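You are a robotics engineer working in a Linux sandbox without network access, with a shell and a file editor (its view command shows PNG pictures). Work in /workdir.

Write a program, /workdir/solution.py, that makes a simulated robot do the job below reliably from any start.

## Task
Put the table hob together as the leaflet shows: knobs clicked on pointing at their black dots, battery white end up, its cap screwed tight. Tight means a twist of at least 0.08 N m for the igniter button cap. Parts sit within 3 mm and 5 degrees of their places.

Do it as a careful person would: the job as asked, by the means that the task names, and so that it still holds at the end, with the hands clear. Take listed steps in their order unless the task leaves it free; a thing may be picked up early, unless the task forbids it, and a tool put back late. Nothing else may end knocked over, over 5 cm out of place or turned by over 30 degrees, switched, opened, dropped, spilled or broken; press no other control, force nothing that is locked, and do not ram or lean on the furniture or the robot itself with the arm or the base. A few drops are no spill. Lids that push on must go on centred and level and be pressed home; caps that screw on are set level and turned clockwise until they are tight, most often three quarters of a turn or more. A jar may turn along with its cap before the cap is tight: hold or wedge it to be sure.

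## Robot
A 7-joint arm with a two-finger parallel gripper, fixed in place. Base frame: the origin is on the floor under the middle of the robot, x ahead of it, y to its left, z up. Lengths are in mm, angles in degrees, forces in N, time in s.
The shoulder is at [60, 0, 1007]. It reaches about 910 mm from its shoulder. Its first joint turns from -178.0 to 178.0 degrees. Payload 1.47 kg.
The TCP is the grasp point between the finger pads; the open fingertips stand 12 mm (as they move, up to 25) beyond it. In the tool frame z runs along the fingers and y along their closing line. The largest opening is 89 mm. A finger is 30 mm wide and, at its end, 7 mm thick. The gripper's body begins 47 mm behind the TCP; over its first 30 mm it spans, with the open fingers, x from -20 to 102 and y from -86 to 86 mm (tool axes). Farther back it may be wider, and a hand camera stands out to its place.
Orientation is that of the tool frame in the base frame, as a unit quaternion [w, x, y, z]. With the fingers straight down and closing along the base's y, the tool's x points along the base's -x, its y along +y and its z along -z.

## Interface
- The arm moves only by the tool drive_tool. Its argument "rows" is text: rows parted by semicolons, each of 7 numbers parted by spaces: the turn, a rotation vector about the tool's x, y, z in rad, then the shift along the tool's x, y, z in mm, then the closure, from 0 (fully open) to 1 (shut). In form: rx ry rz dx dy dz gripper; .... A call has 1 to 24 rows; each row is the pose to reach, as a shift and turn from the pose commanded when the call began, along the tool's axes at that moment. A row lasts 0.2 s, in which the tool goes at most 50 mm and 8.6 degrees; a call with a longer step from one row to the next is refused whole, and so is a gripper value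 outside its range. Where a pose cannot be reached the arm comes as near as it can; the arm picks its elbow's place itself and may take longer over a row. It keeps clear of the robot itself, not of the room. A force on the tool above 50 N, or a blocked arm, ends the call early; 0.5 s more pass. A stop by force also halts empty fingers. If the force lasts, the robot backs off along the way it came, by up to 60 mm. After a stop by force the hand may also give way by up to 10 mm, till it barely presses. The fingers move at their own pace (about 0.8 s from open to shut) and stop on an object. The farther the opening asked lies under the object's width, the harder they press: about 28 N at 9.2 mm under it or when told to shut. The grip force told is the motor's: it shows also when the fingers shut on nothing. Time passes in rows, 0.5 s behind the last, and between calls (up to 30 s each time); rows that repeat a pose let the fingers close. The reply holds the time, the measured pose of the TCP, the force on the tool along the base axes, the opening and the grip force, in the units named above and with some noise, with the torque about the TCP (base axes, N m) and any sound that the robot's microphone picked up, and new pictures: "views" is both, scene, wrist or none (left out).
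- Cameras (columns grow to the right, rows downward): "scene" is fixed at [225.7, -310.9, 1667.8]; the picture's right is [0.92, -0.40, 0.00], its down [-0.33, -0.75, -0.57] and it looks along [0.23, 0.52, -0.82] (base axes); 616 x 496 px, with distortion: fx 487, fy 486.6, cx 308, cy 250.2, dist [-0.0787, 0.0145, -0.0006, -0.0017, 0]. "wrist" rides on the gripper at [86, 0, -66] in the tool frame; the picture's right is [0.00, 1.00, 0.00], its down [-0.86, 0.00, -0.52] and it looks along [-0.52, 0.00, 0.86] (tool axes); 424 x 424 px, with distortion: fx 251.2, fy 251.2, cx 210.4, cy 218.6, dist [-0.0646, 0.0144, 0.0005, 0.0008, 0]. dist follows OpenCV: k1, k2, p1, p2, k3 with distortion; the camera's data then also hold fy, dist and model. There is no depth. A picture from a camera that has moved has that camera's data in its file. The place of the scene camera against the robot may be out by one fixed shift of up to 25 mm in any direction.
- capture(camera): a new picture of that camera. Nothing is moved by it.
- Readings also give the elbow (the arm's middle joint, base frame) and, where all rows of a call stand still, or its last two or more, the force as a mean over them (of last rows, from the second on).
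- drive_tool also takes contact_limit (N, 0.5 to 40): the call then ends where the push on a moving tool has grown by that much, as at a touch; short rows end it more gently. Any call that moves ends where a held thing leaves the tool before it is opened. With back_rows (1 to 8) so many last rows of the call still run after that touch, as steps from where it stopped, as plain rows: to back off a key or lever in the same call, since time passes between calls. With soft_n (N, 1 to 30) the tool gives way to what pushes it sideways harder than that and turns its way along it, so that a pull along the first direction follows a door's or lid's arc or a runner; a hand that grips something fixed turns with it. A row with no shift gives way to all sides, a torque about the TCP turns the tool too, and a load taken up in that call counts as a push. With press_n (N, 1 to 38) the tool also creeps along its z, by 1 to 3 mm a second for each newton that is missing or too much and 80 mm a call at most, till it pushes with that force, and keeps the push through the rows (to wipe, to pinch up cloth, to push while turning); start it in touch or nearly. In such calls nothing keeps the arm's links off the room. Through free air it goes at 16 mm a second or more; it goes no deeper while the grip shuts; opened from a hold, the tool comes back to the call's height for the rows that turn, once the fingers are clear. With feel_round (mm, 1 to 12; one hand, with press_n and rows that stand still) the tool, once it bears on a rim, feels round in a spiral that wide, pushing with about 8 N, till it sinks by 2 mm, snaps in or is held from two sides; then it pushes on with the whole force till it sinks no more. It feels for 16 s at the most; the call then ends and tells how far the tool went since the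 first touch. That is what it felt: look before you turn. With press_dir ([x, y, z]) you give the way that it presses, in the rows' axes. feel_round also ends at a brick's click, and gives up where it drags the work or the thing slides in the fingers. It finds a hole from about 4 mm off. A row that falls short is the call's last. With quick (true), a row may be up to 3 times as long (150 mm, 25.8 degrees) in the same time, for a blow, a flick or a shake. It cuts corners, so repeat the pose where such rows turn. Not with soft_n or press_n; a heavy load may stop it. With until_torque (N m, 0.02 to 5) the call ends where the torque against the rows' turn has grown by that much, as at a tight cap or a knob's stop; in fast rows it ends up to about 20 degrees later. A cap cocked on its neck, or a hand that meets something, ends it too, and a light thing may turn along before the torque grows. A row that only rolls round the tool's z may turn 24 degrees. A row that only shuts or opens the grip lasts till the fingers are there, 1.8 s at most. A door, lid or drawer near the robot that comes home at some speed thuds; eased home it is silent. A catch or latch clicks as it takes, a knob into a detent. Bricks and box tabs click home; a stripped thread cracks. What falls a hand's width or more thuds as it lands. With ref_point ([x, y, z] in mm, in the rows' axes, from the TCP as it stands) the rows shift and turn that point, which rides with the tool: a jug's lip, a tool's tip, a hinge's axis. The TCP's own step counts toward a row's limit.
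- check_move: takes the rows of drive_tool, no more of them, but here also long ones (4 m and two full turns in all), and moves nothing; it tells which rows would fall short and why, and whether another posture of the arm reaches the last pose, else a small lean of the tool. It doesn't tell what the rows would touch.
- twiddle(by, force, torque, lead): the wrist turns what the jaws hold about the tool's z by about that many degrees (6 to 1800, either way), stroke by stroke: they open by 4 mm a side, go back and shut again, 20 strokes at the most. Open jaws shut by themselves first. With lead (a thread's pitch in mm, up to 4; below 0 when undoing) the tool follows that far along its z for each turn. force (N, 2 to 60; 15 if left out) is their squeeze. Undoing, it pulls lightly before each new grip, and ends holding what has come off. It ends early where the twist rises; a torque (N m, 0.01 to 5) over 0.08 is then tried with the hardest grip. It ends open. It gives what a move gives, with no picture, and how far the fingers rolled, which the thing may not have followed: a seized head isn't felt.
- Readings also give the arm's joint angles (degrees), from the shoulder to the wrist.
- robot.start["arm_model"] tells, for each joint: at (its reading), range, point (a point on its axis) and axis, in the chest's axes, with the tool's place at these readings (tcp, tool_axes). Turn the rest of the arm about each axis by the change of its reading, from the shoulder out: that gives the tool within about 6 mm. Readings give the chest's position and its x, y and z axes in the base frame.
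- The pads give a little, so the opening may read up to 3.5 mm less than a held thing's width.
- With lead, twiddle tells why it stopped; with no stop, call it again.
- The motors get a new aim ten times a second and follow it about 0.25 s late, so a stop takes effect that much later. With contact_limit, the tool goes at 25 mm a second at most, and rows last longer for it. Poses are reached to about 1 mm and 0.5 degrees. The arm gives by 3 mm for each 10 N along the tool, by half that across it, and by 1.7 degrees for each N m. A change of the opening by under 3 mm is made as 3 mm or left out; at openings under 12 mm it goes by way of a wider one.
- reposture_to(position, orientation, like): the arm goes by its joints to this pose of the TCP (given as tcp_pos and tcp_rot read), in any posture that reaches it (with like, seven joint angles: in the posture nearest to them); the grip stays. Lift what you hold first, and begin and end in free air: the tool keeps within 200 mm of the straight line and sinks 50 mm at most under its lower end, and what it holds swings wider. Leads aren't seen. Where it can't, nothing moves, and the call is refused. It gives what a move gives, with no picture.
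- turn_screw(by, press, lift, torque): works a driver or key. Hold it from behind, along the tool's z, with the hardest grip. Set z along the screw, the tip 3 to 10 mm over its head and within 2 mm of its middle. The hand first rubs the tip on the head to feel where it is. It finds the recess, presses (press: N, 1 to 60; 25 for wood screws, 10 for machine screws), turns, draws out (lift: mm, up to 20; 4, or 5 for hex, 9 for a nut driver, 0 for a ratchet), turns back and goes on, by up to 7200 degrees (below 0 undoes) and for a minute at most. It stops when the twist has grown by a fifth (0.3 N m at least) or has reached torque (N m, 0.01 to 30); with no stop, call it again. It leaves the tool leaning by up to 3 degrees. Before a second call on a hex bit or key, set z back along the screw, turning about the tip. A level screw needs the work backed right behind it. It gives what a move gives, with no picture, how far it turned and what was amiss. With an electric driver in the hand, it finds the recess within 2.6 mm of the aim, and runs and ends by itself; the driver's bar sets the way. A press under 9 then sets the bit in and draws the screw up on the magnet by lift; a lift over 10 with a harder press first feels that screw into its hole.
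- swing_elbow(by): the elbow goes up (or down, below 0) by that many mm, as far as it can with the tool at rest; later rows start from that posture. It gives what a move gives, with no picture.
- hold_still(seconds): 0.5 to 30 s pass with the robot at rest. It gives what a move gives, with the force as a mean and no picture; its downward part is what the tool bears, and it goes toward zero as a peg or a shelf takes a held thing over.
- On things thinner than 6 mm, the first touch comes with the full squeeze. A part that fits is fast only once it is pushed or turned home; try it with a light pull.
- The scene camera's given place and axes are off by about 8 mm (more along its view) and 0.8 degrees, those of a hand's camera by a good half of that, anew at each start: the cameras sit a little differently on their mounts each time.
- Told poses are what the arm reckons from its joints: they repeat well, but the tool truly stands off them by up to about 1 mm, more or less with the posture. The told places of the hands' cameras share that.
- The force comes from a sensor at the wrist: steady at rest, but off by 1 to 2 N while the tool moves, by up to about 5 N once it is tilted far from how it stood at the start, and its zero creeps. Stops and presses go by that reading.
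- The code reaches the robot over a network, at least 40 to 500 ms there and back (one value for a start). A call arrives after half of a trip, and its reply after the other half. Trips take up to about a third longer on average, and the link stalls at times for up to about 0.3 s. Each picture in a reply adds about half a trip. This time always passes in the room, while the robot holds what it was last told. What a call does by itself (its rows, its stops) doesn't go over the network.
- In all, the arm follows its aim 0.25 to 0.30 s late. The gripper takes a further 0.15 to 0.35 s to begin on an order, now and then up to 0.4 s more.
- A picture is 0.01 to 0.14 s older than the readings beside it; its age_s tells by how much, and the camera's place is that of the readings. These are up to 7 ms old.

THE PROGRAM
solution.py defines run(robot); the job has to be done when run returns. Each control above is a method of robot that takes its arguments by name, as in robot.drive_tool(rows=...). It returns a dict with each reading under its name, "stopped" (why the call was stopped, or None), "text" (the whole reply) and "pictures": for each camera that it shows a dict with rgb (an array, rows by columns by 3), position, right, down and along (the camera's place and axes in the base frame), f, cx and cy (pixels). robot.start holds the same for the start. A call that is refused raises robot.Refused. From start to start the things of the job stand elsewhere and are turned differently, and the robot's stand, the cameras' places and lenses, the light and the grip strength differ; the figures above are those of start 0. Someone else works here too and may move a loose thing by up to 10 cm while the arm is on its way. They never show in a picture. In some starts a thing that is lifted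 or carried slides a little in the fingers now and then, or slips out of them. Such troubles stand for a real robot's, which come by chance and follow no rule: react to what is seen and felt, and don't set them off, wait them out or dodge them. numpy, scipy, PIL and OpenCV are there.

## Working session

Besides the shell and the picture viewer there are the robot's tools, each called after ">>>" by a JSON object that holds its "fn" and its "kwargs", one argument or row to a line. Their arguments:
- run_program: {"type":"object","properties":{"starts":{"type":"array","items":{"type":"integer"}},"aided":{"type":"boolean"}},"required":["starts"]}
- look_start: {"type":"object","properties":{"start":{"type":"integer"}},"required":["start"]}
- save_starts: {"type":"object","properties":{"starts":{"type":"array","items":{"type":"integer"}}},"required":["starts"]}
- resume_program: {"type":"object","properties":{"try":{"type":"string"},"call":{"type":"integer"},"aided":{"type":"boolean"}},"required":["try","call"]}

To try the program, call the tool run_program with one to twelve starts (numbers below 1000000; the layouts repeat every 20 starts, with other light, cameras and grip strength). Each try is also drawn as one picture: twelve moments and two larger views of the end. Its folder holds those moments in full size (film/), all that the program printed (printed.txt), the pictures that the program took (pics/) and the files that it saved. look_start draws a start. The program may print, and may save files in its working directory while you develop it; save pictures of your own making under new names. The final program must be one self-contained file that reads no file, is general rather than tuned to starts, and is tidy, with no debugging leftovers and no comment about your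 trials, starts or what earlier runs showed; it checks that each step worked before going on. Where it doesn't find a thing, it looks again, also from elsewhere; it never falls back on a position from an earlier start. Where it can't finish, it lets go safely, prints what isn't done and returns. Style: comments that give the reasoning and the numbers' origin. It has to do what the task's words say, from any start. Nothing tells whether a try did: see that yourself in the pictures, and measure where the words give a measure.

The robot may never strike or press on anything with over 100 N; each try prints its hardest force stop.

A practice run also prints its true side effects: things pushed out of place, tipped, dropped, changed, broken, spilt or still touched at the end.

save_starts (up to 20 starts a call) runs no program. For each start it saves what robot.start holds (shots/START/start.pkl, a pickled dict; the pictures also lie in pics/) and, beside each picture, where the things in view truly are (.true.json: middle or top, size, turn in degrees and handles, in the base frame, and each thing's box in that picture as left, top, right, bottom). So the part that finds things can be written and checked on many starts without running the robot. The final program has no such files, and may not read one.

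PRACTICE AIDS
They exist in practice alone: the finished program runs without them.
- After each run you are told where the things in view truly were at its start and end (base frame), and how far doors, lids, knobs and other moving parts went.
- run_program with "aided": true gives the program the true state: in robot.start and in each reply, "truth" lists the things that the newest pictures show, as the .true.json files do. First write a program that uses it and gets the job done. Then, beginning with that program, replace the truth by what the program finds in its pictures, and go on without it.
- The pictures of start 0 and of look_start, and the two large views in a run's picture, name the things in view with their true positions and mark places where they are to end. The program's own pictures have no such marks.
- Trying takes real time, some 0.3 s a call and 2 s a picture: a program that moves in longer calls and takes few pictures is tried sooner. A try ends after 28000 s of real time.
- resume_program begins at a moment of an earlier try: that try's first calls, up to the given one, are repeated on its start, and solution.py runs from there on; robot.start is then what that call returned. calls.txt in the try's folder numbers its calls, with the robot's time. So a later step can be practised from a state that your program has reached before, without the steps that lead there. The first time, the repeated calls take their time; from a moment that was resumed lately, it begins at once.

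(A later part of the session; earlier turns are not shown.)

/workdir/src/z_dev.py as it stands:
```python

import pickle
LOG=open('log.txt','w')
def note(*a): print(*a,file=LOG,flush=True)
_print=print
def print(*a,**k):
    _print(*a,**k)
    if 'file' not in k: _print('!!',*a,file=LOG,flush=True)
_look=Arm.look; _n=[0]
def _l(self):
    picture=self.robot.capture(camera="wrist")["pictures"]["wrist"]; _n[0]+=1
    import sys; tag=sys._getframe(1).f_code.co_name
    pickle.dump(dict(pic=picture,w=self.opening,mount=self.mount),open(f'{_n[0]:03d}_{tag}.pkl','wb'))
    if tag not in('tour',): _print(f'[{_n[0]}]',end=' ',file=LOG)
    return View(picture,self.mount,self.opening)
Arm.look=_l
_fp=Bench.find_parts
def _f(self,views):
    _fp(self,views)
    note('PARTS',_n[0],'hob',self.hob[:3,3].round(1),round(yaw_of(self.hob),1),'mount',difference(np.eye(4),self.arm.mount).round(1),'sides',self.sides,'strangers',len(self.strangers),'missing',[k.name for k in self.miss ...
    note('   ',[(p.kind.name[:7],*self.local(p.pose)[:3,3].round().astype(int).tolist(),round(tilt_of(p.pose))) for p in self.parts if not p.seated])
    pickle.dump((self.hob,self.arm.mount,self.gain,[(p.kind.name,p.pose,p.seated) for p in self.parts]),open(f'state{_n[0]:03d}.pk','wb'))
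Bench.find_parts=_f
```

View /workdir/v/a.png

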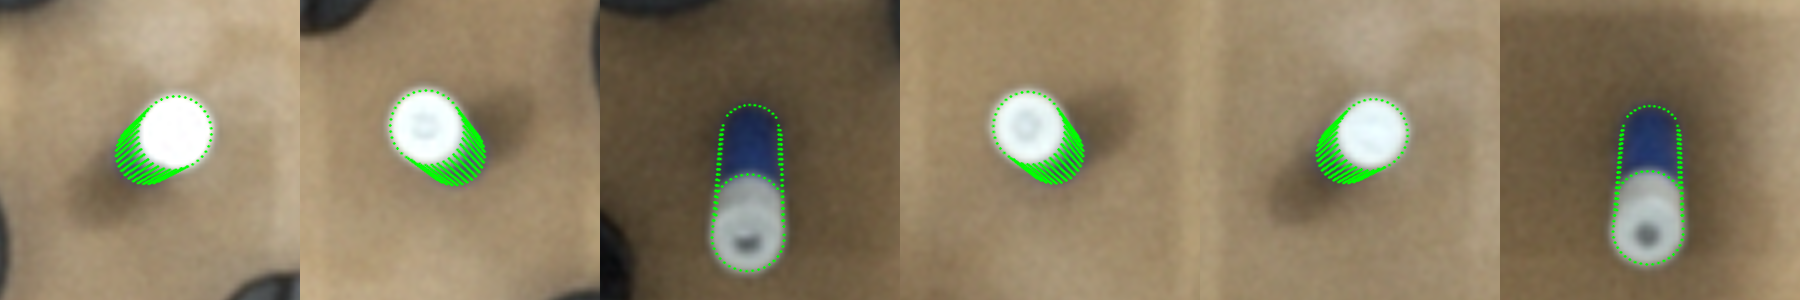

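```bash
cd /workdir; ls; wc -l src/*; cat mk.sh; cat src/a_geo.py src/b_model.py
```

```text
__pycache__
base.py
dev.py
lib.py
meas.py
mk.sh
mont.py
par_hob.pkl
par_hob2.pkl
par_hob3.pkl
pics
runs
shots
show.py
solution.py
src
start0
t1.py
t10.py
t11.py
t12.py
t13.py
t14.py
t15.py
t16.py
t17.py
t18.py
t2.py
t3.py
t4.py
t5.py
t6.py
t7.py
t8.py
t9.py
v
  192 src/a_geo.py
  168 src/b_model.py
  184 src/c_view.py
  149 src/d_arm.py
  103 src/e_hob.py
  132 src/f_parts.py
   82 src/g_plan.py
  194 src/h_bench.py
  314 src/i_job.py
    9 src/x_cap.py
   24 src/x_survey.py
  134 src/x_try.py
   23 src/z_dev.py
 1708 total
cd /workdir; cat src/[a-w]_*.py > lib.py; cat lib.py src/z_dev.py > solution.py; python -m py_compile solution.py
import cv2
import numpy as np
from scipy import ndimage
from scipy.spatial.transform import Rotation

# ---------------------------------------------------------------------------------------------
# Poses: 4 x 4 matrices, mm and degrees
# ---------------------------------------------------------------------------------------------

UP = np.array([0.0, 0.0, 1.0])
FINGERS_DOWN = np.diag([-1.0, 1.0, -1.0, 1.0])


def pose(position=(0, 0, 0), turn=(0, 0, 0)):
    """A pose from a position and a rotation vector in degrees."""
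    result = np.eye(4)
    result[:3, :3] = Rotation.from_rotvec(turn, degrees=True).as_matrix()
    result[:3, 3] = position
    return result


def upright(x=0.0, y=0.0, z=0.0, yaw=0.0):
    return pose((x, y, z), (0, 0, yaw))


def tool_pose(position, yaw, pitch=0.0, roll=0.0):
    """Fingers down. At yaw 0 the hand camera looks along +x; pitch raises its view."""
    return (upright(*position, yaw) @ pose(turn=(0, -pitch, 0)) @ pose(turn=(roll, 0, 0))
            @ FINGERS_DOWN)


def inverse(frame):
    return np.linalg.inv(frame)


def carry(frame, points):
    return np.asarray(points, float) @ frame[:3, :3].T + frame[:3, 3]


def shifted(frame, shift):
    return pose(shift) @ frame


def raised(frame, height):
    return shifted(frame, (0, 0, height))


def nudged(frame, step):
    """Shift a frame by step[:3] and turn it about its origin by step[3:], along the base axes."""
    result = pose(turn=step[3:]) @ frame
    result[:3, 3] = frame[:3, 3] + step[:3]
    return result


def difference(start, goal):
    """The step that nudges start onto goal."""
    turn = Rotation.from_matrix(goal[:3, :3] @ start[:3, :3].T).as_rotvec(degrees=True)
    return np.r_[goal[:3, 3] - start[:3, 3], turn]


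def yaw_of(frame):
    """The turn about the vertical that is left when the frame's lean is taken out."""
    return np.degrees(np.arctan2(frame[1, 0] - frame[0, 1], frame[0, 0] + frame[1, 1]))


def tilt_of(frame):
    return np.degrees(np.arccos(np.clip(frame[2, 2], -1, 1)))


def levelled(frame):
    return upright(*frame[:3, 3], yaw_of(frame))


def wrapped(angle, period=360.0):
    return (angle + period / 2) % period - period / 2


def apart(a, b):
    """The horizontal distance between two poses."""
    return float(np.hypot(*(a[:2, 3] - b[:2, 3])))


# ---------------------------------------------------------------------------------------------
# Shapes: edges to look for, and solids that hide things and must be kept clear of
# ---------------------------------------------------------------------------------------------

def ring(radius, z, side="all", centre=(0, 0), span=(0, 360), spacing=3.0):
    """Samples of a level circle: rows of point, tangent, normal and limit. A sample shows where
    the cosine between its normal and the way to the camera lies between 0 and its limit.

    Shiny walls mirror their surroundings, so some circles show well on one side only: "far" is
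    the half away from the camera, "near" the half towards it.
    """
    count = max(10, int(np.radians(span[1] - span[0]) * radius / spacing))
    angles = np.radians(span[0] + (span[1] - span[0]) * (np.arange(count) + 0.5) / count)
    out = np.c_[np.cos(angles), np.sin(angles), np.zeros(count)]
    normal = {"all": 0 * out + UP, "far": 0.06 * UP - out, "near": out - 0.2 * UP}[side]
    return np.c_[out * radius + (*centre, z), np.cross(UP, out), normal, np.full(count, np.inf)]


def flanks(radius, low, high):
    """Lines along a cylinder, 10 degrees apart, of which only those on its outline show."""
    out = ring(1, 0, spacing=np.radians(10))[:, :3]
    limit = np.full(len(out), np.sin(np.radians(10)))
    return np.vstack([np.c_[out * radius + z * UP, 0 * out + UP, out, limit]
                      for z in np.arange(low, high, 2.5)])


def line(start, end, side="all", spacing=2.0, trim=0.8):
    """Samples of a straight edge; for "far" its face lies to the left of its direction."""
    start, end = np.array(start, float), np.array(end, float)
    length = np.linalg.norm(end - start)
    along = (end - start) / length
    count = max(2, int(length / spacing))
    points = start + np.linspace(trim, length - trim, count)[:, None] * along
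    normal = {"all": UP, "far": np.cross(UP, along) + 0.06 * UP, "any": 0 * UP}[side]
    return np.c_[points, np.tile([*along, *normal, np.inf], (count, 1))]


def outline(corners, z, side="all", **options):
    """The edges of a level polygon whose corners run anticlockwise."""
    ends = [(*corner, z) for corner in corners]
    return np.vstack([line(a, b, side, **options) for a, b in zip(ends, ends[1:] + ends[:1])])


def rectangle(x0, x1, y0, y1):
    return [(x0, y0), (x1, y0), (x1, y1), (x0, y1)]


def moved_edges(frame, edges):
    turn = frame[:3, :3].T
    return np.c_[carry(frame, edges[:, :3]), edges[:, 3:6] @ turn, edges[:, 6:9] @ turn, edges[:, 9]]


class Solid:
    """A box or a tube about its z axis, given by half its size and the pose of its middle."""

    def __init__(self, frame, half, bore=None):
        self.frame, self.half, self.bore = frame, np.array(half, float), bore

    def moved(self, frame):
        return Solid(frame @ self.frame, self.half, self.bore)

    def distance(self, points):
        """Signed distance from each point, negative inside."""
        local = (points - self.frame[:3, 3]) @ self.frame[:3, :3]
        if self.bore is None:
            over = np.abs(local) - self.half
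        else:
            radius = np.hypot(local[..., 0], local[..., 1])
            wall = radius - self.half[0]
            if self.bore:
                wall = np.maximum(wall, self.bore - radius)
            over = np.stack([wall, np.abs(local[..., 2]) - self.half[2]], -1)
        return np.linalg.norm(np.maximum(over, 0), axis=-1) + np.minimum(over.max(-1), 0)

    def skin(self, spacing):
        """Points on the surface."""
        axes = [np.linspace(-h, h, int(2 * h / spacing) + 2) for h in self.half]
        if self.bore is None:
            grid = np.stack(np.meshgrid(*axes), -1).reshape(-1, 3)
            points = grid[(np.abs(grid) > self.half - 1e-6).any(1)]
        else:
            points = np.vstack([ring(self.half[0], z, spacing=spacing)[:, :3] for z in axes[2]])
        return carry(self.frame, points)


def box(x, y, z):
    low, high = np.sort([x, y, z]).T
    return Solid(pose((low + high) / 2), (high - low) / 2)


def tube(radius, z, bore=0.0, centre=(0, 0)):
    return Solid(pose((*centre, sum(z) / 2)), (radius, radius, (z[1] - z[0]) / 2), bore)


def moved_solids(frame, solids):
    return [solid.moved(frame) for solid in solids]


def nearby(solids, points, margin):
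    """Those solids that can come within the margin of the points."""
    middle = (points.min(0) + points.max(0)) / 2
    reach = np.linalg.norm(points - middle, axis=1).max() + margin
    return [solid for solid in solids if solid.distance(middle) < reach]


def clearance(points, solids, enough=15.0):
    """The least distance from the points to the solids; more than enough is not worked out."""
    return min([enough] + [s.distance(points).min() for s in nearby(solids, points, enough)])


# ---------------------------------------------------------------------------------------------
# The kit. Sizes were measured by fitting these edges to hand camera pictures from many sides.
# ---------------------------------------------------------------------------------------------

# The hob's frame lies on the table under its middle: x to the cook's right, y to the back.
HOB_HALF = (175.0, 115.0)
HOB_TOP = 62.5
BURNER_TOP = 76.0
PIN_TOP = 87.5
STEM_TOP = 78.0
WELL_TOP = 75.0
LARGE, SMALL = (-90.0, 25.0), (90.0, 25.0)
STEMS = ((-38.0, -80.0), (38.0, -80.0))
WELL = (138.0, -80.0)


def hob_shape():
    """The hob's edges and solids; the dots and flame marks fix which way round it stands."""
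    edges = [ring(10.4, 74.5, "far", WELL, spacing=2), ring(8.0, 73.6, "near", WELL, spacing=2)]
    solids = [box((-HOB_HALF[0], HOB_HALF[0]), (-HOB_HALF[1], HOB_HALF[1]), (0, HOB_TOP)),
              tube(10.5, (HOB_TOP, WELL_TOP), 7.5, WELL)]
    for (x, y), radius in ((LARGE, 33.85), (SMALL, 26.75)):
        edges += [ring(radius, 75.9, "all", (x, y)), ring(13.0, 76.4, "near", (x, y))]
        solids += [tube(radius, (HOB_TOP, BURNER_TOP), 12, (x, y)),
                   tube(2.5, (BURNER_TOP, PIN_TOP), 0, (x, y - radius + 3.8))]
    for x, y in STEMS:
        edges += [ring(4.45, 62.6, "all", (x, y + 26.3), spacing=1.5),
                  ring(5.85, 63.7, "near", (x, y), spacing=2)]
        for dx, dy, half_width, half_height in ((-26.1, 2.0, 3.55, 5.75), (-16.1, -22.2, 2.35, 4)):
            corners = np.array([(-1, -1), (1, -1), (0, 1)]) * (half_width, half_height)
            edges.append(outline(corners + (x + dx, y + dy), 62.6, trim=1.5))
        solids.append(tube(3.0, (HOB_TOP, STEM_TOP), 0, (x, y)))
    return np.vstack(edges), solids


HOB_EDGES, HOB_SOLIDS = hob_shape()
PLAIN, DARK, RED, BLUE = range(4)


class Kind:
    """One sort of part. Its frame is at the middle of its foot, z up.

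    period: the turn after which it looks the same again, 0 for a round part.
    marks: those edges that show its turn.
    colour: that of the whole part or, with painted, of that solid alone.
    """

    def __init__(self, name, radius, height, colour, edges, solids, marks=(), period=0,
                 painted=None):
        self.name, self.radius, self.height, self.period = name, radius, height, period
        self.colour, self.painted = colour, painted
        self.edges = np.vstack([*edges, *marks])
        self.is_mark = np.arange(len(self.edges)) >= sum(map(len, edges))
        self.solids = solids


def head_kind(name, radius):
    """A stub, a flange with a notch at -y for the burner's pin, and a slotted crown."""
    crown = radius - 10.3
    edges = [ring(radius, 13.3, span=(-78, 258)), ring(crown, 26.0),
             ring(crown - 4.7, 26.0, "near"), ring(6.8, 13.3)]
    # Through the notch one sees its near wall's top edge and its far wall's bottom edge.
    notch = []
    for side in (-1, 1):
        ends = [(3.7 * side, 8.5 - radius), (3.7 * side, 0.5 - radius)][::side]
        notch += [line((*ends[0], 13.3), (*ends[1], 13.3), "far", spacing=1),
                  line((*ends[1], 10.3), (*ends[0], 10.3), "far", spacing=1)]
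    solids = [tube(11, (0, 10), 7), tube(radius - 9, (10, 13), 7),
              tube(crown, (13, 26), crown - 5.7)]
    return Kind(name, radius, 26, PLAIN, edges, solids, notch, 360)


def cap_kind(name, radius):
    """A plain disc on a spigot that goes into the head's crown."""
    edges = [ring(radius - 0.1, 7.4, "near", spacing=2), ring(radius - 0.9, 12.2, "far", spacing=2)]
    return Kind(name, radius, 13, DARK, edges,
                [tube(radius - 10, (0, 7)), tube(radius - 0.5, (7.5, 12.2))])


def support_kind():
    """A ring with four legs on the diagonals, each carrying an arm that points inward."""
    edges, arms, solids = [], [], [tube(71, (0, 6), 65)]
    for angle in (45, 135, 225, 315):
        span, turn = (angle + 8, angle + 82), upright(yaw=angle)
        edges += [ring(71.0, 6.0, "far", span=span, spacing=4),
                  ring(71.0, 1.5, "near", span=span, spacing=4),
                  ring(65.15, 6.0, "near", span=span, spacing=4),
                  ring(65.15, 1.5, "far", span=span, spacing=4)]
        arms.append(moved_edges(turn, outline(rectangle(27.9, 70.2, -3.15, 3.15), 53.6, "far",
                                              spacing=3, trim=1.5)))
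        solids += [box((28, 70), (-3, 3), (43, 54)).moved(turn),
                   box((63, 71), (-3, 3), (0, 54)).moved(turn)]
    return Kind("pan support", 71, 54, DARK, edges, solids, arms, 90)


DISH = Kind("drip dish", 64, 15, PLAIN,
            [ring(34.9, 2.3), ring(63.15, 15.0, "far", spacing=4),
             ring(59.2, 2.0, "far", spacing=5)],
            [tube(61, (0, 2), 35), tube(63.5, (0, 15), 60)])
LARGE_HEAD, SMALL_HEAD = head_kind("large burner head", 36), head_kind("small burner head", 29)
LARGE_CAP, SMALL_CAP = cap_kind("large burner cap", 29), cap_kind("small burner cap", 22)
SUPPORT = support_kind()
# A disc with a bar across it; the white stripe on the bar points along +y.
KNOB = Kind("knob", 19, 23, DARK, [ring(19.0, 1.5, "near", spacing=2)],
            [tube(18.8, (0, 7)), box((-7, 7), (-17.6, 17.6), (7, 22))],
            [outline(rectangle(-7.3, 7.3, -17.85, 17.85), 21.7, "far"),
             outline(rectangle(-1.8, 1.8, 2.95, 17.2), 23.4, spacing=1.2)], 360)
# Blue up to 36 mm, white above.
BATTERY = Kind("battery", 7, 50, BLUE,
               [ring(7.1, 48.8, "far", spacing=1.2), ring(7.1, 36.2, "near", spacing=1.2),
                ring(7.1, 0.9, "near", spacing=1.2), flanks(7.1, 3, 47)],
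               [tube(6.9, (0, 49))], painted=tube(7, (0, 33)))
IGNITER = Kind("igniter button cap", 15, 32, RED,
               [ring(15.0, 25.9, "far", spacing=2), ring(10.1, 30.1, "far", spacing=1.5),
                ring(14.6, 0.7, "near", spacing=2), flanks(15.0, 3, 25)],
               [tube(14.8, (0, 27)), tube(10, (27, 31))], painted=tube(10, (28, 34)))

# ---------------------------------------------------------------------------------------------
# The hand, in the tool frame
# ---------------------------------------------------------------------------------------------

FULL_OPENING = 88.8
# Where the readings put the hand camera. Its true place is measured anew at each start.
CAMERA_TILT = 31.15
CAMERA = pose((86.45, 0, -66.6), (0, -CAMERA_TILT, 0)) @ upright(yaw=90)


def tip_reach(opening):
    """How far the fingertips stand beyond the TCP: a 53 mm link's arc, fitted to touches."""
    return 25.1 - 53 + np.sqrt(53 ** 2 - ((opening - 19) / 2) ** 2)


def hand_solids(opening):
    """Fingers, knuckles, links, body and camera, as measured in pictures of the hand."""
    pad, tip = opening / 2, tip_reach(opening)
    link = 54 + 0.37 * opening
    solids = []
    for side in (-1, 1):
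        solids += [box((-15, 15), (side * pad, side * (pad + 7.5)), (tip - 17, tip)),
                   box((-15, 15), (side * pad, side * (pad + 13.5)), (tip - 39, tip - 17)),
                   box((-17, 17), (side * pad, side * (pad + 20)), (tip - 50, tip - 39)),
                   box((-16, 16), (side * pad, side * (pad + 34)), (tip - 58, tip - 50)),
                   box((-12, 12), (side * pad, side * link), (-90, tip - 56))]
    return solids + [box((-24, 24), (-54, 54), (-85, -46)), box((-38, 38), (-54, 54), (-170, -85)),
                     box((-59, -30), (-21, 21), (-128, -68)), box((38, 76), (-6, 6), (-130, -85)),
                     box((72, 112), (-18, 18), (-108, -52)), tube(42, (-290, -170))]


def hand_points(opening):
    solids = hand_solids(opening)
    return np.vstack([solid.skin(7.5 if solid.frame[2, 3] > -30 else 16) for solid in solids])


def finger_edges():
    """The outline of the fully open fingertips as the hand camera sees it."""
    edges = []
    for side in (-1, 1):
        pad, back = side * FULL_OPENING / 2, side * 52.05
        edges += [line((15, back, -4), (15, back, 9), "any"),
                  line((15, side * 46, 10.55), (15, side * 51, 10.55), "any", spacing=1),
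                  line((-11, pad, 10.55), (11, pad, 10.55), "any"),
                  line((-14.55, pad, -22), (-14.55, pad, 8), "any")]
    return np.vstack(edges)


FINGER_EDGES = finger_edges()
```

```bash
cd /workdir; cat src/c_view.py src/d_arm.py
```

```text
# ---------------------------------------------------------------------------------------------
# Pictures and edge fitting
# ---------------------------------------------------------------------------------------------

def sample(image, pixels, border=0.0):
    """Interpolated image values at an array of pixel positions with at least two axes."""
    grid = pixels.reshape(-1, pixels.shape[-2], 2).astype(np.float32)
    values = cv2.remap(image, grid, None, cv2.INTER_LINEAR, borderValue=border)
    return values.reshape(pixels.shape[:-1] + image.shape[2:])


class View:
    """One picture with its camera; mount is the camera's true pose against the told one."""

    def __init__(self, picture, mount, opening=None):
        self.rgb = cv2.GaussianBlur(picture["rgb"].astype(np.float32), (0, 0), 0.6)
        self.focal = np.array([picture["f"], picture.get("fy", picture["f"])])
        self.centre = np.array([picture["cx"], picture["cy"]])
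        self.dist = np.array(picture.get("dist", np.zeros(5)), float)
        self.told = pose(picture["position"])
        axes = np.array([picture["right"], picture["down"], picture["along"]]).T
        self.told[:3, :3] = Rotation.from_matrix(axes).as_matrix()
        self.camera = self.told @ mount
        self.tool = self.told @ inverse(CAMERA)
        self.mask = self.unmasked(opening)
        # Twice the resolution keeps linear interpolation from pulling edges to pixel centres.
        self.fine = cv2.resize(self.rgb, None, fx=2, fy=2, interpolation=cv2.INTER_CUBIC)
        across, down = (cv2.Sobel(self.rgb, -1, *order) / 8 for order in ((1, 0), (0, 1)))
        self.slopes = np.dstack([(a * b).sum(2) for a, b in
                                 ((across, across), (across, down), (down, down))])
        # Most pixels lie on plain surfaces, so the median slope is the grain's.
        self.grain = max(1.0, np.sqrt(np.median(self.slopes[..., 0] + self.slopes[..., 2])))

    def project(self, points, camera=None):
        camera = self.camera if camera is None else camera
        local = (points - camera[:3, 3]) @ camera[:3, :3]
        depth = np.maximum(local[..., 2], 1e-3)
        x, y = local[..., 0] / depth, local[..., 1] / depth
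        k1, k2, p1, p2, k3 = self.dist
        square = np.minimum(x * x + y * y, 3.0)
        gain = 1 + square * (k1 + square * (k2 + square * k3))
        bent = np.stack([x * gain + 2 * p1 * x * y + p2 * (square + 2 * x * x),
                         y * gain + p1 * (square + 2 * y * y) + 2 * p2 * x * y], -1)
        return bent * self.focal + self.centre

    def on_level(self, pixels, z):
        """Where the rays through these pixels meet the level z."""
        plain = (np.reshape(pixels, (-1, 1, 2)) - self.centre) / self.focal
        plain = cv2.undistortPoints(plain, np.eye(3), self.dist).reshape(-1, 2)
        rays = np.c_[plain, np.ones(len(plain))] @ self.camera[:3, :3].T
        return self.camera[:3, 3] + rays * ((z - self.camera[2, 3]) / rays[:, 2:])

    def unmasked(self, opening):
        """1 for the pixels that the hand does not cover."""
        mask = np.ones(self.rgb.shape[:2], np.uint8)
        for solid in [] if opening is None else hand_solids(opening)[:11]:
            corners = self.project(carry(self.tool, solid.skin(20)))
            hull = cv2.convexHull(np.clip(corners, -2000, 2000).astype(np.int32))
            cv2.fillConvexPoly(mask, hull, 0)
        return cv2.erode(mask, np.ones((5, 5), np.uint8), borderValue=0).astype(np.float32)

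    def visible(self, edges, solids=()):
        """Which edge samples face the camera with neither the hand nor a solid in the way."""
        points = edges[:, :3]
        towards = self.camera[:3, 3] - points
        towards /= np.linalg.norm(towards, axis=1)[:, None]
        facing = (towards * edges[:, 6:9]).sum(1)
        seen = (facing >= 0) & (facing < edges[:, 9])
        seen &= sample(self.mask, self.project(points)[None])[0] > 0.5
        if seen.any() and solids:
            rays = points[seen, None] + towards[seen, None] * np.arange(3, 85, 2.5)[:, None]
            free = np.ones(len(rays), bool)
            for solid in nearby(solids, rays.reshape(-1, 3), 1):
                free &= solid.distance(rays).min(1) > 0.2
            seen[seen] = free
        return seen

    def trace(self, edges):
        """The pixels of edge samples and the unit normals across them."""
        pixels = self.project(edges[..., :3])
        along = self.project(edges[..., :3] + 0.1 * edges[..., 3:6]) - pixels
        along /= np.linalg.norm(along, axis=-1, keepdims=True) + 1e-9
        return pixels, along[..., ::-1] * (-1, 1)

    def contrast(self, pixels, normals):
        """From 0 to 1: how clearly an edge runs through each pixel across its normal."""
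        xx, xy, yy = np.moveaxis(sample(self.slopes, pixels), -1, 0)
        nx, ny = normals[..., 0], normals[..., 1]
        across = xx * nx * nx + 2 * xy * nx * ny + yy * ny * ny
        across = np.maximum(2 * across - xx - yy, 0)
        return np.tanh(np.sqrt(across) / (4 + 3 * self.grain))

    def find_edges(self, pixels, normals, reach):
        """The clearest near edge within reach along each normal: its pixel and a weight."""
        offsets = np.arange(-reach - 1, reach + 1.01, 0.25)
        lines = pixels[:, None] + offsets[:, None] * normals[:, None]
        along = normals[:, None, ::-1] * (-0.7, 0.7)
        profile = sum(sample(self.fine, 2 * (lines + k * along) + 0.5) for k in (-1, 0, 1)) / 3
        slope = np.linalg.norm(profile[:, 4:] - profile[:, :-4], axis=2)
        before, here, after = slope[:, :-2], slope[:, 1:-1], slope[:, 2:]
        offsets = offsets[3:-3]
        merit = here * (here > before) * (here >= after) * np.exp(-0.8 * (offsets / reach) ** 2)
        best = np.arange(len(pixels)), merit.argmax(1)
        bend = np.minimum(before[best] - 2 * here[best] + after[best], -1e-6)
        found = offsets[best[1]] + np.clip(0.125 * (before[best] - after[best]) / bend, -0.2, 0.2)
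        weight = np.clip((here[best] - 2 * self.grain) / 8, 0, 1) * (merit[best] > 0)
        return pixels + normals * found[:, None], weight


def solve(misfit, spread, start, tolerance):
    """Gauss-Newton steps on pixel misfits, with Cauchy weights against stray edges.

    spread is each unknown's expected distance from zero; an unknown with spread 0 stays fixed.
    """
    value, free = np.array(start, float), np.flatnonzero(spread)
    pull = np.diag(1 / np.asarray(spread, float)[free] ** 2)
    for _ in range(3):
        errors = misfit(value)
        slopes = np.array([misfit(value + 0.01 * np.eye(len(value))[k]) - errors for k in free])
        slopes /= 0.01
        weighted = slopes / (1 + (errors / tolerance) ** 2)
        value[free] -= np.linalg.solve(weighted @ slopes.T + pull,
                                       weighted @ errors + pull @ value[free])
    return value


def fit(views, edges, guess, spread, own=(), others=(), reaches=(4, 2.5, 1.5), start=None):
    """Lay a shape's edges on the pictures. Returns its pose and the share of edges found.

    spread says how far it may lie from the guess, along and about the base axes. own and others
    are the solids that may hide edges, in the shape's frame and in the base frame.
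    """
    step = np.zeros(6) if start is None else difference(guess, start)
    frame = nudged(guess, step)
    solids = [*moved_solids(frame, own), *others]
    seen = [(view, edges[view.visible(moved_edges(frame, edges), solids)]) for view in views]
    seen = [(view, part) for view, part in seen if len(part)]
    if sum(len(part) for _, part in seen) < 8:
        return frame, 0.0
    for reach in reaches:
        found = []
        for view, part in seen:
            pixels, normals = view.trace(moved_edges(frame, part))
            found.append((view, part[:, :3], normals, *view.find_edges(pixels, normals, reach)))

        def misfit(trial):
            placed = nudged(guess, trial)
            return np.concatenate([weight * ((view.project(carry(placed, points)) - at) * n).sum(1)
                                   for view, points, n, at, weight in found])

        step = solve(misfit, spread, step, reach / 3)
        frame = nudged(guess, step)
    weights = np.concatenate([entry[-1] for entry in found])
    hits = (weights > 0.2) & (np.abs(misfit(step)) < 0.9 * weights)
    return frame, hits.sum() / max(len(hits), 20)


def level_shifts(span, step):
    offsets = np.arange(-span, span + 1e-6, step)
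    return np.stack(np.meshgrid(offsets, offsets, [0]), -1).reshape(-1, 3)


def turned(frame, turns):
    return [nudged(frame, (0, 0, 0, 0, 0, turn)) for turn in turns]


def search(views, edges, frames, shifts, own=(), others=()):
    """Try each of the poses with each of the shifts; returns the one whose edges show best."""
    best, best_merit = frames[0], 0.0
    for frame in frames:
        placed, solids = moved_edges(frame, edges), [*moved_solids(frame, own), *others]
        total, count = np.zeros(len(shifts)), 0
        for view in views:
            part = placed[view.visible(placed, solids)]
            if len(part):
                pixels = view.project(part[:, :3] + shifts[:, None])
                total += view.contrast(pixels, view.trace(part)[1]).sum(1)
                count += len(part)
        # The 5 keeps a pose with hardly any edge in sight from winning by luck.
        merit = total / (count + 5)
        if merit.max() > best_merit:
            best, best_merit = shifted(frame, shifts[merit.argmax()]), merit.max()
    return best

# ---------------------------------------------------------------------------------------------
# The arm
# ---------------------------------------------------------------------------------------------

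class Trouble(Exception):
    """A step did not go as planned; the message says what was seen or felt."""


SHOULDER = np.array([60.0, 0.0, 1007.0])
# Elbow up and wrist straight: the posture from which the hand turns farthest both ways.
EASY_POSTURE = (0, 0, 0, 110, 0, 70, 0)


def bearing(frame):
    """The direction from the shoulder to a pose."""
    return np.degrees(np.arctan2(frame[1, 3] - SHOULDER[1], frame[0, 3] - SHOULDER[0]))


def heading(tool):
    return yaw_of(tool @ FINGERS_DOWN)


def wrist_angle(tool):
    """About what the last joint reads at this pose, with the elbow up."""
    return wrapped(bearing(tool) + 180 - heading(tool))


def stretch(tool):
    """The distance from shoulder to wrist. By the arm model the wrist lies 247 mm behind the TCP
    and 76 mm off the tool's axis, and the elbow lets this run from about 135 to 649 mm."""
    axis = tool[:3, 2]
    back = tool[:3, 3] - 247 * axis - SHOULDER
    along = back @ axis
    return np.hypot(along, np.linalg.norm(back - along * axis) - 76)


def in_reach(tool):
    return 160 < stretch(tool) < 632 and abs(wrist_angle(tool)) < 162


def drawn_in(tool):
    """The pose itself or, beyond the arm's stretch, the first one on the way to the shoulder."""
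    inward = carry(upright(yaw=bearing(tool)), (-5, 0, 0))
    for _ in range(40):
        if stretch(tool) > 628:
            tool = shifted(tool, inward)
    return tool


class Arm:
    """Absolute moves on top of the robot's relative rows."""

    def __init__(self, robot):
        self.robot = robot
        self.reading = robot.start
        self.aim = self.pose
        self.closure = 0.0
        self.mount = np.eye(4)
        self.heard = ""

    @property
    def pose(self):
        w, x, y, z = self.reading["tcp_rot"]
        return pose(self.reading["tcp_pos"],
                    Rotation.from_quat([x, y, z, w]).as_rotvec(degrees=True))

    @property
    def opening(self):
        return self.reading["gripper_width"]

    def call(self, control, **arguments):
        """Any control that moves the arm in a way of its own."""
        self.reading = getattr(self.robot, control)(**arguments)
        self.aim = self.pose
        return self.reading

    def rows(self, poses):
        steps = [inverse(self.aim) @ frame for frame in poses]
        return "; ".join(
            " ".join(f"{value:.5f}" for value in
                     (*Rotation.from_matrix(step[:3, :3]).as_rotvec(), *step[:3, 3], self.closure))
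            for step in steps)

    def drive(self, poses, **options):
        """One call through these poses; returns why it stopped, or None."""
        self.reading = self.robot.drive_tool(rows=self.rows(poses), **options)
        self.heard += str(self.reading.get("heard", ""))
        # Rows count from the commanded pose, which is not told. The joints stick about 0.4 mm
        # off it, so it is reckoned along and only drawn gently towards the readings.
        error = difference(poses[-1], self.pose)
        lost = self.reading["stopped"] or "press_n" in options or np.linalg.norm(error[:3]) > 2.0
        self.aim = self.pose if lost else nudged(poses[-1], 0.3 * error)
        return self.reading["stopped"]

    def path(self, goals, stride=40.0, swing=8.0):
        """Poses along straight lines through the goals, turning the way that the wrist allows."""
        poses, start, wrist = [], self.aim, self.reading["joint angles"][6]
        for goal in goals:
            # The wrist's reading tells which way round the short way is.
            wrist += wrapped(wrist_angle(start) - wrist)
            turn = wrapped(heading(goal) - heading(start))
            after = wrist + wrapped(bearing(goal) - bearing(start)) - turn
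            if abs(turn) > 25:
                turn += 360 * round(after / 360)
            wrist += wrapped(bearing(goal) - bearing(start)) - turn
            lean = difference(nudged(start, (0, 0, 0, 0, 0, turn)), goal)
            lean[3:] = upright(yaw=-turn)[:3, :3] @ lean[3:]
            size = max(np.linalg.norm(lean[:3]) / stride, np.hypot(turn, np.linalg.norm(lean[3:])) / swing)
            # Long moves start and end with two shorter rows, so that held things are not jerked.
            paces = [1.0] * max(1, int(np.ceil(size)))
            if size > 2.5:
                paces = [0.3, 0.7] + paces[2:] + [0.7, 0.3]
            for share in np.cumsum(paces) / sum(paces):
                poses.append(nudged(nudged(start, share * lean), (0, 0, 0, 0, 0, share * turn)))
            start = goal
        return poses

    def move(self, *goals, stride=40.0, **options):
        """Move through the goals; returns why it stopped, or None."""
        poses = self.path(goals, stride)
        for first in range(0, len(poses), 24):
            stopped = self.drive(poses[first:first + 24], **options)
            if stopped:
                return stopped
        return None

    def travel(self, *goals):
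        """A move through free air, which has to arrive."""
        stopped = self.move(*goals)
        error = difference(self.pose, goals[-1])
        if stopped or np.linalg.norm(error[:3]) > 4 or np.linalg.norm(error[3:]) > 3:
            raise Trouble(stopped or "the arm fell short of its goal")

    def ease_posture(self, goal):
        """Go to a pose by the joints, with the elbow up."""
        x, y, z, w = Rotation.from_matrix(goal[:3, :3]).as_quat()
        like = (bearing(goal), *EASY_POSTURE[1:6], wrist_angle(goal))
        self.call("reposture_to", position=goal[:3, 3].tolist(), orientation=[w, x, y, z],
                  like=[float(angle) for angle in like])

    def set_opening(self, opening):
        self.closure = float(np.clip(1 - opening / FULL_OPENING, 0, 1))
        self.drive([self.aim] * 2)

    def look(self):
        picture = self.robot.capture(camera="wrist")["pictures"]["wrist"]
        return View(picture, self.mount, self.opening)
```

```bash
cd /workdir; cat src/e_hob.py src/f_parts.py src/g_plan.py
```

```text
# ---------------------------------------------------------------------------------------------
# Finding the hob, and the hand camera's true mounting
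# ---------------------------------------------------------------------------------------------

# The usual height of a table. It only aims the first picture; the hob's size then tells the rest.
TABLE_GUESS = 740.0


def enamel_patch(view):
    """The outline, in pixels, of the largest patch of the hob's blue-green, or None."""
    red, green, blue = np.moveaxis(view.rgb, -1, 0)
    # Its green exceeds its red by 8 to 20 % of their sum; white and grey things stay under 4 %.
    teal = ((green - red) / (green + red + 20) > 0.05) & (blue > 0.8 * green) & (blue < 1.25 * green)
    teal = cv2.morphologyEx(teal.astype(np.uint8), cv2.MORPH_OPEN, np.ones((3, 3), np.uint8))
    patches = cv2.findContours(teal, cv2.RETR_EXTERNAL, cv2.CHAIN_APPROX_NONE)[0]
    patch = max(patches, key=cv2.contourArea, default=None)
    return None if patch is None or cv2.contourArea(patch) < 1200 else patch[:, 0].astype(float)


def rough_hob(view, table):
    """The hob's pose from its colour alone, taken to face the robot; None if it is not in view."""
    patch = enamel_patch(view)
    if patch is None:
        return None
    points = view.on_level(patch, table + HOB_TOP)[:, :2].astype(np.float32)
    middle, size, angle = cv2.minAreaRect(points)
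    if not (200 < max(size) < 520 and 100 < min(size) < 400):
        return None
    hob = upright(*middle, table, angle + (0 if size[0] > size[1] else 90))
    facing_away = abs(wrapped(yaw_of(hob) + 90 - bearing(hob))) > 90
    return hob @ upright(yaw=180 * facing_away)


def exact_hob(view, guess):
    """The hob's pose in one picture from above, either way round, and the share of edges found."""
    results = []
    for turn, height in [(t, h) for t in (0, 180) for h in (0, -12, 12, -24, 24, -40, 40)]:
        frame = rough_hob(view, guess[2, 3] + height)
        if frame is None:
            continue
        frames = turned(frame, (turn - 2, turn, turn + 2))
        frame = search([view], HOB_EDGES[::2], frames, level_shifts(16, 2))
        results.append(fit([view], HOB_EDGES, frame, (20, 20, 20, 0, 0, 5), HOB_SOLIDS))
        if results[-1][1] > 0.7:
            break
    return max(results, key=lambda result: result[1], default=(guess, 0.0))


def calibrate(views, hob, mount):
    """The hob's pose and the camera's mounting that explain all these views together.

    The open fingertips fix the camera's place on the hand, the hob seen from several sides
    fixes its aim. Returns the hob, the mounting and the share of edges found.
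    """
    # At first each picture is matched alone, since the told camera may be 20 pixels out.
    hobs, hands = [], []
    for view in views:
        view.camera = view.told @ mount
        frame = search([view], HOB_EDGES[::2], [hob], level_shifts(20, 1.5))
        hobs.append(fit([view], HOB_EDGES, frame, (10, 10, 10, 1, 1, 1), HOB_SOLIDS))
    used = [(view, frame) for view, (frame, share) in zip(views, hobs) if share > 0.5]
    if len(used) < 3:
        return hob, mount, 0.0
    unknowns = np.r_[difference(np.eye(4), mount), np.zeros(6)]
    spread = (6, 6, 6, 0.6, 0.6, 0.6, 30, 30, 30, 0, 0, 5)
    for round_, reach in enumerate((1.5, 6, 3, 1.5)):
        found = []
        for view, own_frame in used:
            frame = nudged(hob, unknowns[6:]) if round_ else own_frame
            edges = HOB_EDGES[view.visible(moved_edges(frame, HOB_EDGES),
                                           moved_solids(frame, HOB_SOLIDS))]
            targets = [(edges, frame, min(reach, 3), None)]
            if round_:
                targets.append((FINGER_EDGES, view.tool, reach, view.tool))
            for edges, frame, far, fixed in targets:
                pixels, normals = view.trace(moved_edges(frame, edges))
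                found.append((view, edges[:, :3], fixed, normals, *view.find_edges(pixels, normals, far)))

        def misfit(trial):
            correction, placed = pose(trial[:3], trial[3:6]), nudged(hob, trial[6:])
            return np.concatenate([
                weight * ((view.project(carry(placed if fixed is None else fixed, points),
                                        view.told @ correction) - at) * n).sum(1)
                for view, points, fixed, n, at, weight in found])

        for tolerance in (10, 1) if round_ < 2 else (0.5,):
            unknowns = solve(misfit, spread, unknowns, tolerance)
        mount = pose(unknowns[:3], unknowns[3:6])
        for view in views:
            view.camera = view.told @ mount
            view.mask = view.unmasked(FULL_OPENING)
    weights = np.concatenate([entry[-1] for entry in found])
    share = np.mean((weights > 0.2) & (np.abs(misfit(unknowns)) < weights))
    return nudged(hob, unknowns[6:]), mount, float(share)


def camera_over(point, height, yaw, pitch=-CAMERA_TILT):
    """The tool pose that puts the hand camera at a height over a point, by default looking
    straight down."""
    tool = tool_pose((0, 0, 0), yaw, pitch)
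    return shifted(tool, np.add(point, (0, 0, height)) - (tool @ CAMERA)[:3, 3])



# ---------------------------------------------------------------------------------------------
# Finding the loose parts
# ---------------------------------------------------------------------------------------------

def grey_gain(view, hob):
    """Channel gains that take out the colour cast; the bare burners serve as a grey card."""
    tops = np.vstack([ring(20, BURNER_TOP, centre=centre, span=(-50, 230))[:, :3]
                      for centre in (LARGE, SMALL)])
    grey = np.median(sample(view.rgb, view.project(carry(hob, tops))[None])[0], axis=0)
    return (grey.mean() / grey).astype(np.float32)


def colours(view, gain):
    """How far each pixel is PLAIN (without colour), DARK (plain as well), RED or BLUE. Wood and
    enamel, the grounds that parts lie on, are none of these."""
    red, green, blue = np.moveaxis(view.rgb * gain, -1, 0)
    # Balanced wood has a warmth of 0.23 and a redness of 0.1, the enamel -0.1 and -0.13.
    warmth, redness = (red - blue) / (red + blue + 10), (red - green) / (red + green + 10)
    is_red, is_blue = np.interp(redness, (0.2, 0.3), (0, 1)), np.interp(-warmth, (0.2, 0.3), (0, 1))
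    plain = np.interp(warmth, (0.09, 0.17), (1, 0)) * np.interp(redness, (-0.07, -0.04), (0, 1))
    # Black parts reach 0.6 of the ground's brightness where they gleam; bare metal is brighter.
    light = (red + green + blue) / np.percentile((red + green + blue)[plain < 0.5], 60)
    plain *= 1 - is_blue
    dark = plain * np.interp(light, (0.6, 0.9), (1, 0))
    return np.dstack([plain, dark, is_red, is_blue]).astype(np.float32)


class Atlas:
    """A grid of points above a floor, in the hob's frame, with the share of pictures that show
    each colour there. A point inside a part has the part's colour from every side."""

    CELL = 3.0
    LEVELS = np.arange(1.5, 54, 5.0)

    def __init__(self, views, gain, hob, floor, x_range, y_range):
        self.hob, self.floor = hob, floor
        self.points = self.grid(np.arange(*x_range, self.CELL), np.arange(*y_range, self.CELL))
        self.points += floor * UP
        total, self.count = 0, 0
        top = carry(hob, [(*corner, HOB_TOP) for corner in
                          rectangle(-HOB_HALF[0], HOB_HALF[0], -HOB_HALF[1], HOB_HALF[1])])
        top = np.vstack([line(a, b, spacing=20)[:, :3] for a, b in zip(top, np.roll(top, 1, 0))])
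        for view in views:
            mask = view.mask.copy()
            if floor < HOB_TOP:
                cv2.fillPoly(mask, [np.clip(view.project(top), -5000, 5000).astype(np.int32)], 0)
            pixels = view.project(carry(hob, self.points))
            seen = sample(mask, pixels)
            total += sample(colours(view, gain), pixels) * seen[..., None]
            self.count += seen
        self.shares = np.moveaxis(total, -1, 0).copy() / np.maximum(self.count, 1)
        self.filled = np.minimum(self.shares[[PLAIN, RED, BLUE]].sum(0), 1)

    def grid(self, xs, ys):
        return np.stack(np.meshgrid(self.LEVELS, ys, xs, indexing="ij")[::-1], -1)

    def average(self, values, stencil):
        """The mean of the values under a stencil, for each place of the stencil on the floor."""
        return sum(cv2.filter2D(level, -1, cut.astype(np.float32) / stencil.sum())
                   for level, cut in zip(values, stencil) if cut.any())

    def merit(self, kind, rest):
        """For each place, how well a part in this pose is filled and has bare ground around it."""
        cells = int((max(kind.radius, kind.height / 2) + 12) / self.CELL)
        offsets = np.arange(-cells, cells + 1) * self.CELL
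        points = carry(inverse(rest), self.grid(offsets, offsets))
        distance = np.min([solid.distance(points) for solid in kind.solids], axis=0)
        inside = distance < 0
        around = (distance > 5) & (distance < 10) & inside.any((1, 2))[:, None, None]
        coloured = inside if kind.painted is None else kind.painted.distance(points) < 0
        body = self.average(self.filled, inside) + self.average(self.shares[kind.colour], coloured)
        return body / 2 - self.average(self.filled, around)

    def likely_places(self, kind, rest, count):
        """The best few places for a part in this resting pose: merits and poses in the base frame."""
        lying = 30 < tilt_of(rest) < 150
        rests = [upright(yaw=yaw_step) @ rest for yaw_step in
                 (range(0, 360, 20) if lying else (0, 22, 45, 67) if kind is SUPPORT else (0,))]
        merits = np.array([self.merit(kind, frame) for frame in rests])
        merit, which = merits.max(0), merits.argmax(0)
        peaks = np.argwhere((merit == ndimage.maximum_filter(merit, 7)) & (merit > 0.1))
        peaks = sorted(map(tuple, peaks), key=lambda peak: -merit[peak])[:count]
        return [(merit[peak], self.hob @ pose((*self.points[0][peak][:2], self.floor))
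                 @ rests[which[peak]]) for peak in peaks]

    def bare(self):
        """The cells where bare ground was seen."""
        return (self.count[1] > 0.5) & (self.filled[1] < 0.5)


def best_views(views, kind, frame, count):
    """The pictures that show the most of a part, and largest."""
    def worth(view):
        seen = sample(view.mask, view.project(carry(frame, kind.edges[::3, :3]))[None]).mean()
        return seen / np.linalg.norm(view.camera[:3, 3] - frame[:3, 3])
    return sorted(views, key=worth, reverse=True)[:count]


def match_resting(views, kind, guess, span, others=(), swing=180):
    """A resting part's pose and the share of its edges found. It may lie span mm and swing
    degrees from the guess, but keeps its height and its lean."""
    lying, hiding = 30 < tilt_of(guess) < 150, (kind.solids, others)
    if lying:
        frames = turned(guess, range(-12, 13, 4))
        frame = search(views, kind.edges, frames, level_shifts(span, 1.5), *hiding)
    else:
        frame = search(views, kind.edges[~kind.is_mark], [guess], level_shifts(span, 1), *hiding)
    if kind.period and not lying:
        swing = min(swing, kind.period / 2)
        frames = turned(frame, np.arange(-swing, swing, 4))
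        frame = search(views, kind.edges[kind.is_mark], frames, level_shifts(1, 1), *hiding)
    spread = (3, 3, 0, 0, 0, 5 if kind.period or lying else 0)
    return fit(views, kind.edges, frame, spread, *hiding, (3, 2, 1.5))


def match_held(view, kind, grip, others):
    """The tool's pose on a held part, which may have slid or swung between the pads since grip
    was measured, and the share of its edges found."""
    tool, hiding = view.tool, (kind.solids, others)
    guess, turn = tool @ inverse(grip), 2 if kind.period else 0
    kept = fit([view], kind.edges, guess, (1.5, 1.5, 1, 1.5, 1.5, turn), *hiding, (4, 2.5, 1.5))
    pads = tool @ pose((0, 0, 18))
    frames = [pads @ pose(turn=(0, swing, 0)) @ inverse(pads) @ guess
              for swing in (0, -4, 4, -8, 8, -13, 13, -19, 19)]
    slides = np.stack(np.meshgrid(np.arange(-9, 9.1, 1), [-1, 0, 1], np.arange(-6, 16, 1)), -1)
    frame = search([view], kind.edges, frames, slides.reshape(-1, 3) @ tool[:3, :3].T, *hiding)
    slid = fit([view], kind.edges, frame, (3, 3, 3, 3, 3, turn), *hiding, (4, 2.5, 1.5))
    # A free fit always finds a few edges more; it counts only where it is clearly better.
    frame, share = slid if slid[1] > kept[1] + 0.06 else kept
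    return inverse(frame) @ tool, share


# ---------------------------------------------------------------------------------------------
# Choosing how to take hold of a part
# ---------------------------------------------------------------------------------------------

class Hold:
    """Where the fingertips close on a part, in its frame.

    width: what lies between the pads. opening: how wide they come and go. yaws: the ways that
    the hand may face on the part. leans: the pitches to try where an upright hand will not do.
    """

    def __init__(self, tips, width, opening, yaws=(0,), leans=(8, 16), roll=0.0):
        self.tips, self.width, self.opening = np.array(tips, float), width, opening
        self.yaws, self.leans, self.roll = yaws, leans, roll

    def grips(self, lean):
        """Tool poses in the part's frame. A pitched finger's lower corner keeps the tips' level."""
        tips = self.tips + UP * 15 * np.sin(np.radians(lean))
        return [tool_pose(tips, yaw, pitch, self.roll * np.cos(np.radians(yaw)))
                @ pose((0, 0, -tip_reach(self.width)))
                for yaw in self.yaws for pitch in {lean, -lean}]


# Heads are taken by the crown, with the fingers at least 55 degrees away from the pin's notch.
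BESIDE_NOTCH = tuple(side + turn for side in (90, 270) for turn in (0, -17, 17, -35, 35))
HOLDS = {
    # The rim flares by 9.3 degrees; with the pads set along it the dish hangs level.
    DISH: Hold((0, 60.3, 4.5), 4, 18, (0, 180), roll=-9.3),
    LARGE_HEAD: Hold((0, 0, 14.5), 51.4, 66, BESIDE_NOTCH),
    SMALL_HEAD: Hold((0, 0, 14.5), 37.4, 52, BESIDE_NOTCH),
    LARGE_CAP: Hold((0, 0, 2.5), 58, 70),
    SMALL_CAP: Hold((0, 0, 2.5), 44, 56),
    # An arm is taken by its flat sides, with the leg in the grip too against swinging.
    SUPPORT: Hold((39, 39, 30), 6, 24, (45, 225), (10, 20, 30, 38)),
    # The bar's flats set the knob's turn exactly.
    KNOB: Hold((0, 0, 9.5), 14.6, 30, (90, 270)),
    # The well takes the lower 35 mm of the battery.
    BATTERY: Hold((0, 0, 37.5), 14, 32),
    IGNITER: Hold((0, 0, 10), 30, 44),
}


def symmetries(kind):
    """The turns that leave a part as it was."""
    return [upright(yaw=yaw) for yaw in range(0, 360, kind.period or 15)]


def rating(tool, points, solids):
    """How good a tool pose is: mm of room for the hand on its way down, less small charges for
    a wrist near its end or an arm near full stretch. None if it is out of reach or has no room."""
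    if not (in_reach(tool) and in_reach(raised(tool, 90))):
        return None
    placed = carry(tool, points)
    fingers = placed[points[:, 2] > -15]
    room = clearance(np.vstack([placed, fingers + 20 * UP]), solids, 10)
    charges = 3 * (wrist_angle(tool) / 160) ** 4 + max(0, stretch(tool) - 590) / 15
    return room - charges if room > 0.5 else None


def plan_carry(kind, source, target, solids):
    """The best way to carry a part: its pose at the source, the tool's pose on it and its pose at
    the target. Both poses may come back turned by one of the part's symmetries."""
    hold, plans = HOLDS[kind], []
    points = hand_points(hold.opening)
    for lean in (0, *hold.leans):
        for grip in hold.grips(lean):
            ends = []
            for place in (source, target):
                rated = [(rating(place @ turn @ grip, points, solids), place @ turn)
                         for turn in symmetries(kind)]
                ends.append(max((entry for entry in rated if entry[0] is not None),
                                key=lambda entry: entry[0], default=None))
            if all(ends):
                rooms = [room for room, _ in ends]
                plans.append((min(rooms) + 0.1 * max(rooms) - lean / 4, ends[0][1], grip, ends[1][1]))
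        if any(plan[0] > 3 - lean / 4 for plan in plans):
            break
    if not plans:
        raise Trouble("the hand cannot get at it")
    return max(plans, key=lambda plan: plan[0])[1:]
```

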